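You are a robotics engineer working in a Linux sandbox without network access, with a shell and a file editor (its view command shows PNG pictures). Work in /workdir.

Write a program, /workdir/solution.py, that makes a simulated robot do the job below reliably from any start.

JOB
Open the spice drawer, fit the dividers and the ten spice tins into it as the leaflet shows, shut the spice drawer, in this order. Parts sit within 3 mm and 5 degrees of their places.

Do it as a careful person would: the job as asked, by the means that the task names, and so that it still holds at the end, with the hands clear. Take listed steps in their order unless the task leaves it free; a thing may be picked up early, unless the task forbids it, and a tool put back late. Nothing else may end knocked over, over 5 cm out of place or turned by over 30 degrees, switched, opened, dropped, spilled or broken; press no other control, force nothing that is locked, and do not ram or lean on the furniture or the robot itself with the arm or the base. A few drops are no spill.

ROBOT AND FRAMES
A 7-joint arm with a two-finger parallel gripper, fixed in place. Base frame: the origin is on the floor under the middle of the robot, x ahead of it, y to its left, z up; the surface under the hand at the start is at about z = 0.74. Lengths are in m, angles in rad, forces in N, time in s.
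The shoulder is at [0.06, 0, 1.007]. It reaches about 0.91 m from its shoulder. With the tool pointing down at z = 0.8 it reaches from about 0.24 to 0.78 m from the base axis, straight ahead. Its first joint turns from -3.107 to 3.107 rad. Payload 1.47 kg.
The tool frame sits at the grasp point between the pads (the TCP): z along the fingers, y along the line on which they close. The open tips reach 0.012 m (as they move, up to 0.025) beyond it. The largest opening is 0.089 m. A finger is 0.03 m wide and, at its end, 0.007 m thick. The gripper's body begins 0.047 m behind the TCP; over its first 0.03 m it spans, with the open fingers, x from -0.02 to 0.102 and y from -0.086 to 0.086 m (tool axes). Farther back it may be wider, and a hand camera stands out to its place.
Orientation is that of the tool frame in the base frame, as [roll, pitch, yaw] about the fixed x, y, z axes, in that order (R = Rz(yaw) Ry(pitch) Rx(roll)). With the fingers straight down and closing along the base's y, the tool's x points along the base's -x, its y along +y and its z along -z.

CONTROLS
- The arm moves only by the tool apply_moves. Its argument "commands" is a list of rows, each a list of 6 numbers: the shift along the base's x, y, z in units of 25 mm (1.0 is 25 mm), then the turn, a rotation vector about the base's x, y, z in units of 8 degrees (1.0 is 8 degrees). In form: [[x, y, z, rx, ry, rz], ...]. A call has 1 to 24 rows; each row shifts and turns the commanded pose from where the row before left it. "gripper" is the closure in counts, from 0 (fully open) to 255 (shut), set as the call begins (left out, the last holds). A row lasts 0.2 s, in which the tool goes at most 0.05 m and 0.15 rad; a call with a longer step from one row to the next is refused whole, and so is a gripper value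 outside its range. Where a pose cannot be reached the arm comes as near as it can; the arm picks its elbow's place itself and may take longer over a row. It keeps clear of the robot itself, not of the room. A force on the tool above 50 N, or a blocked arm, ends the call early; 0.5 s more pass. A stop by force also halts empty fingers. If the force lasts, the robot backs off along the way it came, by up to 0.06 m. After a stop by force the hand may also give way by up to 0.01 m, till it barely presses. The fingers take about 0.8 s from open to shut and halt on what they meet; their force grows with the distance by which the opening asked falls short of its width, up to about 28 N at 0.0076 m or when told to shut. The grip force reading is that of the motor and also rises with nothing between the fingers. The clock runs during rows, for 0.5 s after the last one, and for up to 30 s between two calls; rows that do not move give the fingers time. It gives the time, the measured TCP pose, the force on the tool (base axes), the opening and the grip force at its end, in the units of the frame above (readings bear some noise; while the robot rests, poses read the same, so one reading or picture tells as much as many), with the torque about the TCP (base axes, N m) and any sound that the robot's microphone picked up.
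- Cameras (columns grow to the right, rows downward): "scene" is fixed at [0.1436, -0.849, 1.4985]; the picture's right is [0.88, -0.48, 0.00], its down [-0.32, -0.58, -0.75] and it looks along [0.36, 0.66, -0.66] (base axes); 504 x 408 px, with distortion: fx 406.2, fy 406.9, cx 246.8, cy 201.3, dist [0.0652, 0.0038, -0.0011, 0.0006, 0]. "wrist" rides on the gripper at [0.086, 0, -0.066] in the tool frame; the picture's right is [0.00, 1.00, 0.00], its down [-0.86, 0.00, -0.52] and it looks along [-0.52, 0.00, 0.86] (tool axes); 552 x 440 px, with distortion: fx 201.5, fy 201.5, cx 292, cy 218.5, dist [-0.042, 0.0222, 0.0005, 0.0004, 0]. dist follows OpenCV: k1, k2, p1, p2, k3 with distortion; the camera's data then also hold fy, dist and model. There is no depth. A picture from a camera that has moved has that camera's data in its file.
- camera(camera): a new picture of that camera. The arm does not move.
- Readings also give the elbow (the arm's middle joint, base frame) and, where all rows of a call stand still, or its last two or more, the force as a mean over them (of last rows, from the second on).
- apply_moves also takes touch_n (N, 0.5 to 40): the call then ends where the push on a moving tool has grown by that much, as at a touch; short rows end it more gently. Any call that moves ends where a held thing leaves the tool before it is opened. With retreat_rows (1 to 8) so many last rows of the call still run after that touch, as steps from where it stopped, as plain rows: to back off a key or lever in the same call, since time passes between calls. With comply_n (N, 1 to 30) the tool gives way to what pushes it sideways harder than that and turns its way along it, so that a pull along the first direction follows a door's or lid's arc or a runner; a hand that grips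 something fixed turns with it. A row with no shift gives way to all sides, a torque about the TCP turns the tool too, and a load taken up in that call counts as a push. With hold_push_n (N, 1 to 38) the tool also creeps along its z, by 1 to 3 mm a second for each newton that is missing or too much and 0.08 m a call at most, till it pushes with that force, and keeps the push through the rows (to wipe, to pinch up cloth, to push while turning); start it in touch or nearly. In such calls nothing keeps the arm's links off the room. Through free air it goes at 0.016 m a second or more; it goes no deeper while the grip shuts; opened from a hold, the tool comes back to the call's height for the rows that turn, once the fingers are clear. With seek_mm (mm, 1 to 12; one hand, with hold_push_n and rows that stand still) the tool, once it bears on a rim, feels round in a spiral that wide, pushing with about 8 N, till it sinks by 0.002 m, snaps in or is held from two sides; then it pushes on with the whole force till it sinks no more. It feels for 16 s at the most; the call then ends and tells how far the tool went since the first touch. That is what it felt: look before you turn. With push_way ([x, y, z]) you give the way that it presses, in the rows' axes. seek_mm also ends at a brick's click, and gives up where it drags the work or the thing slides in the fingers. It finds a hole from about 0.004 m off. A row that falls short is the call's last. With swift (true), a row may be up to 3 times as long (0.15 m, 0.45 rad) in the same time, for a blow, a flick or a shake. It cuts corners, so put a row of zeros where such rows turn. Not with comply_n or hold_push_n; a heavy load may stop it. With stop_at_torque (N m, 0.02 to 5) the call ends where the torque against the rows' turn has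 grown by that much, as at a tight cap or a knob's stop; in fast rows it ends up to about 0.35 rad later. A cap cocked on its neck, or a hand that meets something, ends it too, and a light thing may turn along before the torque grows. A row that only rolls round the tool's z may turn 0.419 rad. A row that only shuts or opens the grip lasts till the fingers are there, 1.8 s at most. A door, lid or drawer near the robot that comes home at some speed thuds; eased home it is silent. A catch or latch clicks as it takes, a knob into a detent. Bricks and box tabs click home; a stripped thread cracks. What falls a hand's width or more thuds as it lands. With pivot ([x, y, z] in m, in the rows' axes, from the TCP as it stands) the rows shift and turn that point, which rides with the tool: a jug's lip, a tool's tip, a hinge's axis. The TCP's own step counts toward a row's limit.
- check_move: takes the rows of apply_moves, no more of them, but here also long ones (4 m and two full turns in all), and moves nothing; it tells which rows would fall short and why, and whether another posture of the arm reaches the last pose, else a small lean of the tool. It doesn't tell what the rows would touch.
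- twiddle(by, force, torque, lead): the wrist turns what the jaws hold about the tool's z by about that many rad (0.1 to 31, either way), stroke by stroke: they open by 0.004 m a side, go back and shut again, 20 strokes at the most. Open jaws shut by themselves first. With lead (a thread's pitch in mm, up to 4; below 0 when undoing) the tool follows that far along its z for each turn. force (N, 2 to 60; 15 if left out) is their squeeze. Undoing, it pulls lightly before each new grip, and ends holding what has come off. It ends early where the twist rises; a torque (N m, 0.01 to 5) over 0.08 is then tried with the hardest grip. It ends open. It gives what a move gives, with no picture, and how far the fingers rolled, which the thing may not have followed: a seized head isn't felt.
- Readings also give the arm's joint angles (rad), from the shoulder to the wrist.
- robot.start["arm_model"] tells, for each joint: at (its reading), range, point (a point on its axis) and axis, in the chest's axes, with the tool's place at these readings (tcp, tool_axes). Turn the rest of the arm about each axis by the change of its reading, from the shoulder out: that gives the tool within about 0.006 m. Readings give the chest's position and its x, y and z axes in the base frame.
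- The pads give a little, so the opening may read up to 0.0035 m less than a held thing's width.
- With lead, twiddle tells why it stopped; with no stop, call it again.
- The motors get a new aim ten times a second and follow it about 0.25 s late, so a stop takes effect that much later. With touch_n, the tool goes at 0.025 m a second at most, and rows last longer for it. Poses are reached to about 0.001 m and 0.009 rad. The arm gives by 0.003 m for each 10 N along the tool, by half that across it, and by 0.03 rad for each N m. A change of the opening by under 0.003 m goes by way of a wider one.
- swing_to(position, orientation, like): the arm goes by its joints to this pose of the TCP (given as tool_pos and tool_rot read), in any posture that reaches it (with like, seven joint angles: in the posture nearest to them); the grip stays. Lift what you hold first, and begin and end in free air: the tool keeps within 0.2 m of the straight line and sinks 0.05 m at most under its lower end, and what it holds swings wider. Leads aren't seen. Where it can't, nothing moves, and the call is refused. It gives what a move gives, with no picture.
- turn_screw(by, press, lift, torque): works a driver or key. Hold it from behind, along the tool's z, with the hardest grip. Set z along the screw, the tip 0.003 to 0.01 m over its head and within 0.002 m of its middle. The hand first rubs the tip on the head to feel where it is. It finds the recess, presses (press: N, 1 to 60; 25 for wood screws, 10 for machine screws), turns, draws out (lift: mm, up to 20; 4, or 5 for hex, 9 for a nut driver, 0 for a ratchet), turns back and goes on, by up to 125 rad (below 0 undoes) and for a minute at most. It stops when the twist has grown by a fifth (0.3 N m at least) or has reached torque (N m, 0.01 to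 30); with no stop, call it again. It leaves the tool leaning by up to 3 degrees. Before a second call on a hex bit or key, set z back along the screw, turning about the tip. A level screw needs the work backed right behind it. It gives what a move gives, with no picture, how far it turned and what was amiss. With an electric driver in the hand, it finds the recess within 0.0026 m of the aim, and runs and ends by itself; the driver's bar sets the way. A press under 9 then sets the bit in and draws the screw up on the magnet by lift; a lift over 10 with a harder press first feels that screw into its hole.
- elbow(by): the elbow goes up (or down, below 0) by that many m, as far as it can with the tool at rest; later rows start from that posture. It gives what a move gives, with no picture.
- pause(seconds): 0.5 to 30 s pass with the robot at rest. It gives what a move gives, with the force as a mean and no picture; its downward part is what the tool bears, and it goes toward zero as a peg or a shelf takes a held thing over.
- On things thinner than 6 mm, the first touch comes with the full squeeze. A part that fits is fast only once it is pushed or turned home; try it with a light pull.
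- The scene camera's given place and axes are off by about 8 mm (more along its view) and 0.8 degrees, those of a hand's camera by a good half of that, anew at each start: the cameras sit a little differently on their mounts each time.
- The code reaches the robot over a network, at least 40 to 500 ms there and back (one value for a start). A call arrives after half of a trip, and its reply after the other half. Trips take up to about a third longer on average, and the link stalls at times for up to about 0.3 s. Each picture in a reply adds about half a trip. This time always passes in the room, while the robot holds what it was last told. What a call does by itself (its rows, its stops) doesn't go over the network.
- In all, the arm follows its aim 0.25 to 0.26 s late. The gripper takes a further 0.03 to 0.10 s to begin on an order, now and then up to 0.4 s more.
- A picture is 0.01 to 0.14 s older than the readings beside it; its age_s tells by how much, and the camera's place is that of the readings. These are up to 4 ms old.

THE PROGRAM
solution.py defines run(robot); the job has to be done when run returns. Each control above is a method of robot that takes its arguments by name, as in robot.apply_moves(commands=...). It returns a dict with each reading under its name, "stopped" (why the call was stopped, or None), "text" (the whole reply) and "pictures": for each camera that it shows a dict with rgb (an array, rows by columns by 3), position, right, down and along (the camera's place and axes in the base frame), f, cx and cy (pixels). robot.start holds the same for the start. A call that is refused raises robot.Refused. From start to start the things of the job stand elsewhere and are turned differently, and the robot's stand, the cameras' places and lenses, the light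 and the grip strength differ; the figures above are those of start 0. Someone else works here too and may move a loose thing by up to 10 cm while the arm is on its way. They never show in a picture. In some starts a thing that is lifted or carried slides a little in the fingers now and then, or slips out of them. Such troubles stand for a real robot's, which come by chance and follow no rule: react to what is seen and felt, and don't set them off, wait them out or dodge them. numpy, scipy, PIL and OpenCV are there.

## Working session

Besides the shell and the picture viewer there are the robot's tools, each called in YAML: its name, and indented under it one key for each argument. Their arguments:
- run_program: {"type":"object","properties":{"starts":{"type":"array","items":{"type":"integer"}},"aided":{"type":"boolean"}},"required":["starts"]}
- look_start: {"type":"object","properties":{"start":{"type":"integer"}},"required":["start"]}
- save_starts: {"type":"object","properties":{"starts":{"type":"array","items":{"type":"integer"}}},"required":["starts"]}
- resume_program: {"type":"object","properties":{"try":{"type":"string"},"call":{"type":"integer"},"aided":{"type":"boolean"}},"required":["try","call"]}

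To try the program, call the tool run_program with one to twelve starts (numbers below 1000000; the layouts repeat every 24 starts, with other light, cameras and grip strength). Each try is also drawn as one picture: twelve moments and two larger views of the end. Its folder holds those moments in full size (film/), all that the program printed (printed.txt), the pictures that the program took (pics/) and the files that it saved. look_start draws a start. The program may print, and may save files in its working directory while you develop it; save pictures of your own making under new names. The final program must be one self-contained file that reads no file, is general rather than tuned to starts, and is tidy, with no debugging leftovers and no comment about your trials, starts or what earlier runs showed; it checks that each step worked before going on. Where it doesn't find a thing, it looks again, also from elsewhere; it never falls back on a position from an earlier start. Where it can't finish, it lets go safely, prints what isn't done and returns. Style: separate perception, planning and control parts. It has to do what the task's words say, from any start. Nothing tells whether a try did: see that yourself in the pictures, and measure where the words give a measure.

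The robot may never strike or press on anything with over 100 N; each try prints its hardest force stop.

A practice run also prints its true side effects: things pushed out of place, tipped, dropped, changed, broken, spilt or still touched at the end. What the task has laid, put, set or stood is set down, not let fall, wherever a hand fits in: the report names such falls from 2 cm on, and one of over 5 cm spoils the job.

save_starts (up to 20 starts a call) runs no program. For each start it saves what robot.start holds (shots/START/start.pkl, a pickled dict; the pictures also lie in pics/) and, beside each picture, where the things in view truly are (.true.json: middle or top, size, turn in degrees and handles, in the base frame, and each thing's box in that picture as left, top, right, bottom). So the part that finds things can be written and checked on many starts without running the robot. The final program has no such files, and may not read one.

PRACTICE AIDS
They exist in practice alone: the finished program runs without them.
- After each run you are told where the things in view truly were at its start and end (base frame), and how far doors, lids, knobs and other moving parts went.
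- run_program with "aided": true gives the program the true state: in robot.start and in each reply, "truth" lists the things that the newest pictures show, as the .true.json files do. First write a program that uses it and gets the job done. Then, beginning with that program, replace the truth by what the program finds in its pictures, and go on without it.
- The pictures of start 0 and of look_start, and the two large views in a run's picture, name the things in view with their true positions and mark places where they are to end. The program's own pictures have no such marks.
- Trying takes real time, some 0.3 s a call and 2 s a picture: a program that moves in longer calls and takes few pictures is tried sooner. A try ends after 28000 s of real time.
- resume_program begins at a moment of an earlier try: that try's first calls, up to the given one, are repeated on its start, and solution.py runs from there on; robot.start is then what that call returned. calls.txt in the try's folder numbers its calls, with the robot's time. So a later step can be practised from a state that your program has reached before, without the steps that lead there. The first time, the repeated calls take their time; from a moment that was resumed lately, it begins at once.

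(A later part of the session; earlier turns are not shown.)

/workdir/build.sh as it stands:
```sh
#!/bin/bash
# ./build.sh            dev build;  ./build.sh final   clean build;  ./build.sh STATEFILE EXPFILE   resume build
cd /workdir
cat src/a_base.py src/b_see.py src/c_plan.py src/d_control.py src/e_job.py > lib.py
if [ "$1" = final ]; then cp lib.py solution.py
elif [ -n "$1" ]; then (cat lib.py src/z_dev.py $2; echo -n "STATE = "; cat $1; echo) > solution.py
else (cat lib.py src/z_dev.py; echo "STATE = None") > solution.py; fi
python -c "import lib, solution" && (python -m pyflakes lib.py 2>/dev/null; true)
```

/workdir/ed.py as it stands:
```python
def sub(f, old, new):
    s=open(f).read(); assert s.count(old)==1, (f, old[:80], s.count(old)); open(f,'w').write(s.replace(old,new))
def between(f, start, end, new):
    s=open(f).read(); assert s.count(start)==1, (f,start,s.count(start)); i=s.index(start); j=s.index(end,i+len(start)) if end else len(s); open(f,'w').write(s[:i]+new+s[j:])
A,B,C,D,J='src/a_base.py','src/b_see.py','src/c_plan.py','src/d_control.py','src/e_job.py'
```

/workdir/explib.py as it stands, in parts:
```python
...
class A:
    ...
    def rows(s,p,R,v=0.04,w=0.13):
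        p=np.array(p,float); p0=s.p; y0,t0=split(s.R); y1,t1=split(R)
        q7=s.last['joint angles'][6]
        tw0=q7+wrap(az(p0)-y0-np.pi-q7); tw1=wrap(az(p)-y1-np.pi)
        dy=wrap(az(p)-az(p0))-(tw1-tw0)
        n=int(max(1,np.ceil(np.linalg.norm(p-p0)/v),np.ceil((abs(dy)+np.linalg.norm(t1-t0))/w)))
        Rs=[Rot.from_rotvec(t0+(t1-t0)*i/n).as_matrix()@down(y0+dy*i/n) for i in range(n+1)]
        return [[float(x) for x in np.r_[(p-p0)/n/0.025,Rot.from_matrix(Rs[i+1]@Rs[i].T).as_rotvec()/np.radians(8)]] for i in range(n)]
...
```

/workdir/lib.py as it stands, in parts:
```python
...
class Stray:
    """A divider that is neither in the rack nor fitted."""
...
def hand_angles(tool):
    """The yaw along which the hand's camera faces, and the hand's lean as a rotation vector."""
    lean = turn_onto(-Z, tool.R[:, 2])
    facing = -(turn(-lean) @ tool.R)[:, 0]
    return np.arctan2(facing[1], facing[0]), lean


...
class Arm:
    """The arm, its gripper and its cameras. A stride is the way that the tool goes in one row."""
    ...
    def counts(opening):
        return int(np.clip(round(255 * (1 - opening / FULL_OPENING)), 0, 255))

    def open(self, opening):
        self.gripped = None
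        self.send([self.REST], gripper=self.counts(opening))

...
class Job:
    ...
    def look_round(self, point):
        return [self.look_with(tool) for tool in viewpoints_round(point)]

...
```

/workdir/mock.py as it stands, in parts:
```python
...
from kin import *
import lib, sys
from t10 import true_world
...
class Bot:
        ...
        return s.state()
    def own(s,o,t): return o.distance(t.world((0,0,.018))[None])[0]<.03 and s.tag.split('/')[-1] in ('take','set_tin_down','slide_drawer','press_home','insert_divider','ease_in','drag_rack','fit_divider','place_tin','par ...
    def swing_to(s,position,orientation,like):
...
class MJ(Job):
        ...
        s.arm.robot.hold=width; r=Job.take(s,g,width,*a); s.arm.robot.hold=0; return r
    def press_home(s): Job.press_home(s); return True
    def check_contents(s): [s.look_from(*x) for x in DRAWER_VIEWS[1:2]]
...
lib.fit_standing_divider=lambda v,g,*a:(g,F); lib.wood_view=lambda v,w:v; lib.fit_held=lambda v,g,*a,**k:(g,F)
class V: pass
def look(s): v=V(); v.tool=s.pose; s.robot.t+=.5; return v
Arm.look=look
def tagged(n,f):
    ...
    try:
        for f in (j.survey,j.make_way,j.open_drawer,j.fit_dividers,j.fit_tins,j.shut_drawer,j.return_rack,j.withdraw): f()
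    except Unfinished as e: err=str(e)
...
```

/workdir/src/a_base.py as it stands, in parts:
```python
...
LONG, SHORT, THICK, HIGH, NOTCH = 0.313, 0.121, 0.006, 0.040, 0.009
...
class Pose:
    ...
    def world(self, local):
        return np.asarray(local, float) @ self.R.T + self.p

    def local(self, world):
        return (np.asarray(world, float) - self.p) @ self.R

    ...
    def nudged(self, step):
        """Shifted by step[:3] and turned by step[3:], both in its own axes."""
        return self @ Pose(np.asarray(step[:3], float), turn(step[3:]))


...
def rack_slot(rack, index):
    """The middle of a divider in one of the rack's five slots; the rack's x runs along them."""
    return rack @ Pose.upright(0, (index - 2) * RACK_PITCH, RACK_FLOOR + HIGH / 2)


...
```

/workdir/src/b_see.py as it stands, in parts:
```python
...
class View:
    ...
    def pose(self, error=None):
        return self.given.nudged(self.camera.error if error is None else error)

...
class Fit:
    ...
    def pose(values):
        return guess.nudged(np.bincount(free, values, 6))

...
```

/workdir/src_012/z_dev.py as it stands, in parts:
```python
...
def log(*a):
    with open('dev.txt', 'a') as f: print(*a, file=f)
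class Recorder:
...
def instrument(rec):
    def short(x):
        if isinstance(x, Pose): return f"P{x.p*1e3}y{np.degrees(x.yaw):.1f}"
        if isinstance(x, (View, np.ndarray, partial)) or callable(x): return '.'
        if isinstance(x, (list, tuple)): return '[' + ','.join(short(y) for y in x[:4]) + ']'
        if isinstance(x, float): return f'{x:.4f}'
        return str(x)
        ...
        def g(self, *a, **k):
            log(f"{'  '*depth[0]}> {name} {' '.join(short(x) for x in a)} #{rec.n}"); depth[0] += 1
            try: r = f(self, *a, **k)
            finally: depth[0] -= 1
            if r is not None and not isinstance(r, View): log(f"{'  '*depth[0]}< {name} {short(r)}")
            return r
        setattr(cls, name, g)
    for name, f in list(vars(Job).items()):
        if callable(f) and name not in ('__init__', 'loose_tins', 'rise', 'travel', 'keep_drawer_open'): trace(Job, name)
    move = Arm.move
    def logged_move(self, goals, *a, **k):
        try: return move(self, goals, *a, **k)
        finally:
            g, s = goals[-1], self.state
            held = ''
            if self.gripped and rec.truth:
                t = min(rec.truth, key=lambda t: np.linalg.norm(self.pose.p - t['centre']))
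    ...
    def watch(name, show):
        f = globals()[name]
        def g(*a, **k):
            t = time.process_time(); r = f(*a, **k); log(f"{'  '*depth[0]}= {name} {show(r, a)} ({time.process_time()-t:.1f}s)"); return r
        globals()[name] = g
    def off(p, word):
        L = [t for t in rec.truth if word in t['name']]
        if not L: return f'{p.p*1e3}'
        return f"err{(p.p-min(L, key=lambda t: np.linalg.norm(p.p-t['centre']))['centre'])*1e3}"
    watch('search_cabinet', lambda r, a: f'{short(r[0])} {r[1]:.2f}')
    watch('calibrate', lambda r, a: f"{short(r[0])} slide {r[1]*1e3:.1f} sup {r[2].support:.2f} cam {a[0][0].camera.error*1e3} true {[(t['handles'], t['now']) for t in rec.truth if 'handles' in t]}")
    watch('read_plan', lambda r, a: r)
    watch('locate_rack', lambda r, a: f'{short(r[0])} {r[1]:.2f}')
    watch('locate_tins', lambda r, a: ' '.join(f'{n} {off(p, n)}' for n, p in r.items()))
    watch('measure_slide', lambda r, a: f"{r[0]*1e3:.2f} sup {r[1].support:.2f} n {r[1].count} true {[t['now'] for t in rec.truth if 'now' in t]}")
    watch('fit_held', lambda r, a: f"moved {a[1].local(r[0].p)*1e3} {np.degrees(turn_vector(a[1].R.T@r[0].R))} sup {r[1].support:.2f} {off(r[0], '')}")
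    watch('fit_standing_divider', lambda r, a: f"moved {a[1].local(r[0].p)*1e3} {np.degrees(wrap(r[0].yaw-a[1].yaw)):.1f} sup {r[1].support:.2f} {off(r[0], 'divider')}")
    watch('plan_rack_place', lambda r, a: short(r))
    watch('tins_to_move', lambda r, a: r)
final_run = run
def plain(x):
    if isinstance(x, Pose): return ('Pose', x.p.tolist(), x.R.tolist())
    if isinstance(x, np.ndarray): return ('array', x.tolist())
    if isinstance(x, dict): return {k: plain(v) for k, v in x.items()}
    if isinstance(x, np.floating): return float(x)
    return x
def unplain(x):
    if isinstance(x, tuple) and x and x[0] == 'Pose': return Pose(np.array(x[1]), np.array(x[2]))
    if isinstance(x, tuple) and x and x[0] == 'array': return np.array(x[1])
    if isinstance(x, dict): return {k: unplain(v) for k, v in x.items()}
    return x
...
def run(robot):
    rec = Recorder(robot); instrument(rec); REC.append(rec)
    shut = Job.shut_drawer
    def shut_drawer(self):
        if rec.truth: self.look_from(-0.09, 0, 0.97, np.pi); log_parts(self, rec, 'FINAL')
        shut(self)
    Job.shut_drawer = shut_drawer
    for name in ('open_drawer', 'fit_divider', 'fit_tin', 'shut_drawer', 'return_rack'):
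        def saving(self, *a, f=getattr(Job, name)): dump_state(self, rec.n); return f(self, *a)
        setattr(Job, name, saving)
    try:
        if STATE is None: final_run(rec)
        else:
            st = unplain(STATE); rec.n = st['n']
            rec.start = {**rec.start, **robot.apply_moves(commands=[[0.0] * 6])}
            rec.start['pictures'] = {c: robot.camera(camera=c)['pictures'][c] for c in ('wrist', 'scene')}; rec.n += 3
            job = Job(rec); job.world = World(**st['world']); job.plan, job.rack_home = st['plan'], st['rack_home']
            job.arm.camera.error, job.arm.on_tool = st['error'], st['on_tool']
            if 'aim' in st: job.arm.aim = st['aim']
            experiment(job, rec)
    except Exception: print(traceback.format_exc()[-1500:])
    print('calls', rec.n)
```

```bash
cd /workdir && python - <<'E'
from ed import *
M='mock.py'
sub(M,"    def press_home(s): Job.press_home(s); return True","""    def press_home(s,p): Job.press_home(s,p); return True
    def find_stray(s,stray): s.look_round(stray.pose.p)
    def take_fallen(s,stray,g,width,o):
        s.arm.robot.hold=width; Job.take_fallen(s,stray,g,width,o); s.arm.robot.hold=0
    def turn_up(s,h,l): s.arm.robot.hold=THICK; return Job.turn_up(s,h,l)
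    def fit_divider(s,i):
        w=s.world
        if os.environ.get('DROP') and i in (0,4):
            slot=max(w.racked); st=Stray(rack_slot(w.rack,slot).nudged((0.0,0.005,-0.005,np.pi/2*(1 if k%2 else -1),0,0)),w.racked.pop(slot)); w.strays.append(st)
        if not os.environ.get('DROP') or i in (0,4): Job.fit_divider(s,i)
        else: w.racked.pop(max(w.racked)); w.fitted.add(i)""")
sub(M,"import lib, sys","import lib, sys, os")
sub(M,"class V: pass","""class V:
    def votes_for(s,x): return np.ones(3)
lib.wood_silhouette=lambda v,*a:v""")
sub(M,"        for f in (j.survey,j.make_way,j.open_drawer,j.fit_dividers,j.fit_tins,j.shut_drawer,j.return_rack,j.withdraw): f()","        for f in (j.survey,j.make_way,j.open_drawer,j.fit_dividers,j.fit_tins,j.shut_drawer,j.return_rack,j.withdraw)[:4 if os.environ.get('DROP') else 9]: f()")
sub(M,"'place_tin','park_tin')","'place_tin','park_tin','take_fallen','take_stray','take_racked')")
sub('src/z_dev.py',"    watch('plan_rack_place'","""    watch('locate_fallen_divider', lambda r, a: r and f"{short(r)} z-row {r.R[2]*100} {off(r, 'divider')} true {[(t['yaw'], t['tilt'], t['foot_top_z']) for t in sorted(rec.truth, key=lambda t: np.linalg.norm(r.p-t['centre']))[:1]]}")
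    watch('plan_stray_grasp', lambda r, a: r and f"{short(r[0])} in part {a[1].pose.local(r[0].p)*1e3} lean {np.degrees(hand_angles(r[0])[1])} {r[1:]}")
    watch('plan_rack_place'""")
sub('src/z_dev.py',"def plain(x):\n    if isinstance(x, Pose)","def plain(x):\n    if isinstance(x, list): return [plain(v) for v in x]\n    if isinstance(x, Stray): return ('Stray', plain(x.pose), x.length)\n    if isinstance(x, Pose)")
sub('src/z_dev.py',"def unplain(x):\n","def unplain(x):\n    if isinstance(x, list): return [unplain(v) for v in x]\n    if isinstance(x, tuple) and x and x[0] == 'Stray': return Stray(unplain(x[1]), x[2])\n")
sub('src/z_dev.py',"'shut_drawer', 'return_rack'):","'shut_drawer', 'return_rack', 'find_stray', 'find_tins'):")
sub('src/z_dev.py',"        if isinstance(x, Pose): return f\"P","        if isinstance(x, Stray): return 'S' + short(x.pose)\n        if isinstance(x, Pose): return f\"P")
sub('src/z_dev.py',"'rise', 'travel',","'rise', 'tin_views', 'look_with', 'look_from', 'check_slide', 'travel',")
E
cat > exp/drop.py <<'E'
# ---------------- forced drops (development only) ----------------
P_DIVIDER, P_TIN = 0.8, 0.5
RNG = []
def arm_drops():
    send = Arm.send
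    def dropping(self, rows, **o):
        k = getattr(self, 'drop_in', None)
        if k is None or not self.gripped or 'gripper' in o or o.get('touch_n'): return send(self, rows, **o)
        if len(rows) <= k:
            self.drop_in -= len(rows); return send(self, rows, **o)
        self.drop_in = None
        tilt = np.r_[0, 0, 0, RNG[0].normal(size=2).clip(-1.5, 1.5) * 0.45, 0]
        send(self, rows[:k] + [tilt.tolist()])
        send(self, [rows[k]], gripper=self.counts(self.gripped + 0.012))
        send(self, [(-tilt).tolist()], gripper=255)
        log('DROP at', self.pose.p * 1e3, 'after', k)
        self.aim = self.pose
        self.open(self.gripped + 0.01)
        raise Slipped
    Arm.send = dropping
    for name, p in (('fit_divider', P_DIVIDER), ('fit_tin', P_TIN)):
        def armed(self, *a, f=getattr(Job, name), p=p):
            if not RNG: RNG.append(np.random.default_rng(int(abs(self.world.cabinet.p[0]) * 1e7) % 100000))
            self.arm.drop_in = int(RNG[0].integers(2, 12 if RNG[0].random() < 0.5 else 21)) if RNG[0].random() < p else None
            try: return f(self, *a)
            finally: self.arm.drop_in = None
        setattr(Job, name, armed)
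arm_drops()
E
./build.sh none.txt exp/drop.py && (DROP=1 python mock.py 0 2 4 6 8 10 12 14 16 18 20 22 > m1.txt 2>&1 & DROP=1 python mock.py 1 3 5 7 9 11 13 15 17 19 21 23 > m2.txt 2>&1; wait; cat m1.txt m2.txt | cut -c1-330)
```

```text
0  t 371 calls 170 swings ['SWING /make_way/look_from/look_with/travel/go_home'] 
   q6 0.01 /make_way/park_tin(sumac)/travel | q3 0.17 /survey/go_home | lim 0.45 j4 /make_way/park_tin(paprika)/set_tin_down | miss 0.0 
   tight {'fit_divider/fetch_divider/take_fallen/turn_up': 3.0, '/fit_dividers/fit_divider': 3.9}
2  t 388 calls 177 swings [] 
   q6 0.53 /make_way/park_tin(salt)/take_tin/take | q3 0.17 /survey/go_home | lim 0.45 j4 /make_way/park_tin(salt)/take_tin/take | miss 0.0 
   tight {'/make_way/drag_rack/take': 2.7, '/make_way/drag_rack': 2.0, '/make_way/park_tin(cinnamon)/take_tin/take': 3.7, '/make_way/park_tin(paprika)/take_tin/take': 3.7, '/make_way/park_tin(pepper)/take_tin/take': 3.7, 'fit_divider/fetch_divider/take_fallen/turn_up': 3.0, '/fit_dividers/fit_divider': 3.9}
4  t 335 calls 147 swings [] 
   q6 0.50 /open_drawer/slide_drawer/take | q3 0.17 /survey/go_home | lim 0.30 j4 /make_way/park_tin(turmeric)/take_tin/take | miss 0.0 
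   tight {'/make_way/drag_rack/take': 2.7, '/make_way/drag_rack': 2.0, '/make_way/park_tin(paprika)/take_tin/take': 3.7, 'fit_divider/fetch_divider/take_fallen/turn_up': 3.0, '/fit_dividers/fit_divider': 3.9}
6  t 317 calls 139 swings [] 
   q6 0.52 /open_drawer/slide_drawer/take | q3 0.17 /survey/go_home | lim 0.43 j4 /open_drawer/slide_drawer | miss 0.0 
   tight {'/make_way/park_tin(salt)/take_tin/take': 3.7, '/make_way/park_tin(cinnamon)/take_tin/take': 3.7, 'fit_divider/fetch_divider/take_fallen/turn_up': 3.0, '/fit_dividers/fit_divider': 3.9}
8  t 371 calls 167 swings [] 
   q6 0.35 /make_way/park_tin(paprika)/set_tin_down | q3 0.17 /survey/go_home | lim 0.44 j4 /open_drawer/slide_drawer | miss 0.0 
   tight {'/make_way/drag_rack/take': 2.7, '/make_way/drag_rack': 2.0, '/make_way/park_tin(curry)/take_tin/take': 3.7, 'fit_divider/fetch_divider/take_fallen/turn_up': 3.0, '/fit_dividers/fit_divider': 3.9}
10  t 356 calls 165 swings [] 
   q6 0.49 fit_dividers/fit_divider/fetch_divider/take_fallen | q3 0.17 /survey/go_home | lim 0.33 j4 /open_drawer/slide_drawer | miss 0.0 
   tight {'/make_way/drag_rack/take': 2.7, '/make_way/drag_rack': 2.0, '/open_drawer/slide_drawer': 3.1, 'fit_divider/fetch_divider/take_fallen/turn_up': 3.0, '/fit_dividers/fit_divider': 3.9}
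12  t 341 calls 150 swings [] 
   q6 0.53 /open_drawer/slide_drawer/take | q3 0.17 /survey/go_home | lim 0.35 j4 /open_drawer/slide_drawer | miss 0.0 
   tight {'/make_way/park_tin(sumac)/take_tin/take': 3.7, 'fit_divider/fetch_divider/take_fallen/turn_up': 3.0, '/fit_dividers/fit_divider': 3.9}
14  t 370 calls 170 swings [] 
   q6 0.43 /make_way/park_tin(turmeric)/set_tin_down | q3 0.17 /survey/go_home | lim 0.39 j4 /open_drawer/slide_drawer | miss 0.0 
   tight {'/make_way/park_tin(basil)/take_tin/take': 3.7, '/open_drawer/slide_drawer': 3.1, 'fit_divider/fetch_divider/take_fallen/turn_up': 3.0, '/fit_dividers/fit_divider': 3.9}
16  t 357 calls 160 swings [] 
   q6 0.27 /make_way/park_tin(mint)/take_tin/take | q3 0.17 /survey/go_home | lim 0.46 j4 /open_drawer/slide_drawer | miss 0.0 
   tight {'/make_way/park_tin(paprika)/take_tin/take': 3.7, 'fit_divider/fetch_divider/take_fallen/turn_up': 3.0, '/fit_dividers/fit_divider': 3.9}
18  t 370 calls 167 swings [] 
   q6 0.40 fit_dividers/fit_divider/fetch_divider/take_fallen | q3 0.17 /survey/go_home | lim 0.30 j4 /open_drawer/slide_drawer | miss 0.0 
   tight {'/make_way/drag_rack/take': 2.7, '/make_way/drag_rack': 2.0, 'fit_divider/fetch_divider/take_fallen/turn_up': 3.0, '/fit_dividers/fit_divider': 3.9, 'ividers/fit_divider/fetch_divider/take_fallen': 2.7}
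20  t 353 calls 157 swings [] 
   q6 0.42 /make_way/park_tin(mint)/set_tin_down | q3 0.17 /survey/go_home | lim 0.32 j4 /make_way/park_tin(pepper)/take_tin/take | miss 0.0 
   tight {'/make_way/drag_rack/take': 2.7, '/make_way/drag_rack': 2.0, '/make_way/park_tin(cinnamon)/take_tin/take': 3.7, 'fit_divider/fetch_divider/take_fallen/turn_up': 3.0, '/fit_dividers/fit_divider': 3.9, 'ividers/fit_divider/fetch_divider/take_fallen': 1.6}
22  t 288 calls 120 swings [] 
   q6 0.51 /make_way/park_tin(curry)/set_tin_down | q3 0.17 /survey/go_home | lim 0.36 j4 /open_drawer/slide_drawer | miss 0.0 
   tight {'fit_divider/fetch_divider/take_fallen/turn_up': 3.0, '/fit_dividers/fit_divider': 3.9}
1  t 363 calls 160 swings [] 
   q6 0.49 /make_way/park_tin(turmeric)/take_tin/take | q3 0.17 /survey/go_home | lim 0.34 j4 /make_way/park_tin(cinnamon)/take_tin/take | miss 0.0 
   tight {'/make_way/park_tin(turmeric)/take_tin/take': 3.6, '/open_drawer/slide_drawer': 3.1, 'fit_divider/fetch_divider/take_fallen/turn_up': 3.0, '/fit_dividers/fit_divider': 3.9}
3  t 353 calls 158 swings [] 
   q6 0.54 /make_way/park_tin(pepper)/take_tin/take | q3 0.17 /survey/go_home | lim 0.52 j4 /open_drawer/slide_drawer | miss 0.0 
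   tight {'/make_way/drag_rack/take': 2.7, '/make_way/drag_rack': 2.0, '/make_way/park_tin(poppy seed)/take_tin/take': 3.7, 'fit_divider/fetch_divider/take_fallen/turn_up': 3.0, '/fit_dividers/fit_divider': 3.9}
5  t 374 calls 167 swings ['SWING /fit_dividers/fit_divider/fetch_divider/take_stray/travel/go_home'] 
   q6 0.47 /open_drawer/slide_drawer/take | q3 0.17 /survey/go_home | lim 0.36 j4 /open_drawer/slide_drawer | miss 0.0 
   tight {'/make_way/drag_rack/take': 2.7, '/make_way/drag_rack': 2.0, 'fit_divider/fetch_divider/take_fallen/turn_up': 3.0, '/fit_dividers/fit_divider': 3.9}
7  t 350 calls 152 swings [] 
   q6 0.54 /make_way/park_tin(salt)/set_tin_down | q3 0.17 /survey/go_home | lim 0.38 j4 /open_drawer/slide_drawer | miss 0.0 
   tight {'/open_drawer/slide_drawer': 3.1, 'fit_divider/fetch_divider/take_fallen/turn_up': 3.0, '/fit_dividers/fit_divider': 3.9}
9  t 328 calls 145 swings [] 
   q6 0.51 /make_way/park_tin(basil)/set_tin_down | q3 0.17 /survey/go_home | lim 0.43 j4 /make_way/park_tin(basil)/set_tin_down | miss 0.0 
   tight {'/make_way/drag_rack/take': 2.7, '/make_way/drag_rack': 2.0, '/make_way/park_tin(cinnamon)/take_tin/take': 3.7, 'fit_divider/fetch_divider/take_fallen/turn_up': 3.0, '/fit_dividers/fit_divider': 3.9}
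11  t 370 calls 162 swings [] 
   q6 0.23 /make_way/park_tin(poppy seed)/set_tin_down | q3 0.17 /survey/go_home | lim 0.48 j4 /open_drawer/slide_drawer | miss 0.0 
   tight {'fit_divider/fetch_divider/take_fallen/turn_up': 3.0, '/fit_dividers/fit_divider': 3.9}
13  t 342 calls 150 swings [] 
   q6 0.53 /make_way/park_tin(cinnamon)/take_tin/take | q3 0.17 /survey/go_home | lim 0.29 j4 /open_drawer/slide_drawer | miss 0.0 
   tight {'/make_way/park_tin(basil)/take_tin/take': 3.7, '/make_way/park_tin(sumac)/take_tin/take': 3.7, '/make_way/park_tin(sumac)/set_tin_down': -0.3, 'fit_divider/fetch_divider/take_fallen/turn_up': 3.0, '/fit_dividers/fit_divider': 3.9, 'ividers/fit_divider/fetch_divider/take_fallen': 2.1}
15  t 375 calls 163 swings ['SWING /fit_dividers/fit_divider/fetch_divider/take_fallen/travel/go_home'] 
   q6 0.42 fit_dividers/fit_divider/fetch_divider/take_fallen | q3 0.17 /survey/go_home | lim 0.34 j4 /open_drawer/slide_drawer | miss 0.0 
   tight {'/open_drawer/slide_drawer': 3.1, 'fit_divider/fetch_divider/take_fallen/turn_up': 3.0, '/fit_dividers/fit_divider': 3.9}
17  t 386 calls 173 swings ['SWING /open_drawer/look_from/look_with/travel/go_home'] 
   q6 0.25 /open_drawer/slide_drawer | q3 0.17 /survey/go_home | lim 0.09 j1 /open_drawer/look_from/look_with/travel/go_home | miss 0.0 
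   tight {'/make_way/park_tin(sumac)/take_tin/take': 3.7, '/make_way/park_tin(salt)/set_tin_down': 3.5, 'fit_divider/fetch_divider/take_fallen/turn_up': 3.0, '/fit_dividers/fit_divider': 3.9}
19  t 321 calls 137 swings [] 
   q6 0.36 /make_way/park_tin(salt)/set_tin_down | q3 0.17 /survey/go_home | lim 0.54 j4 /open_drawer/slide_drawer | miss 0.0 
   tight {'/make_way/drag_rack/take': 2.7, '/make_way/drag_rack': 2.0, 'fit_divider/fetch_divider/take_fallen/turn_up': 3.0, '/fit_dividers/fit_divider': 3.9}
21  t 321 calls 137 swings [] 
   q6 0.51 /make_way/park_tin(basil)/set_tin_down | q3 0.17 /survey/go_home | lim 0.35 j4 /open_drawer/slide_drawer | miss 0.0 
   tight {'/make_way/drag_rack/take': 2.7, '/make_way/drag_rack': 2.0, 'fit_divider/fetch_divider/take_fallen/turn_up': 3.0, '/fit_dividers/fit_divider': 3.9}
23  t 340 calls 151 swings ['SWING /fit_dividers/fit_divider/fetch_divider/take_fallen/travel/go_home'] 
   q6 0.50 /open_drawer/slide_drawer/take | q3 0.17 /survey/go_home | lim 0.36 j4 /open_drawer/slide_drawer | miss 0.0 
   tight {'/make_way/park_tin(paprika)/take_tin/take': 3.7, 'fit_divider/fetch_divider/take_fallen/turn_up': 3.0, '/fit_dividers/fit_divider': 3.9, 'ividers/fit_divider/fetch_divider/take_fallen': -0.9}
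```

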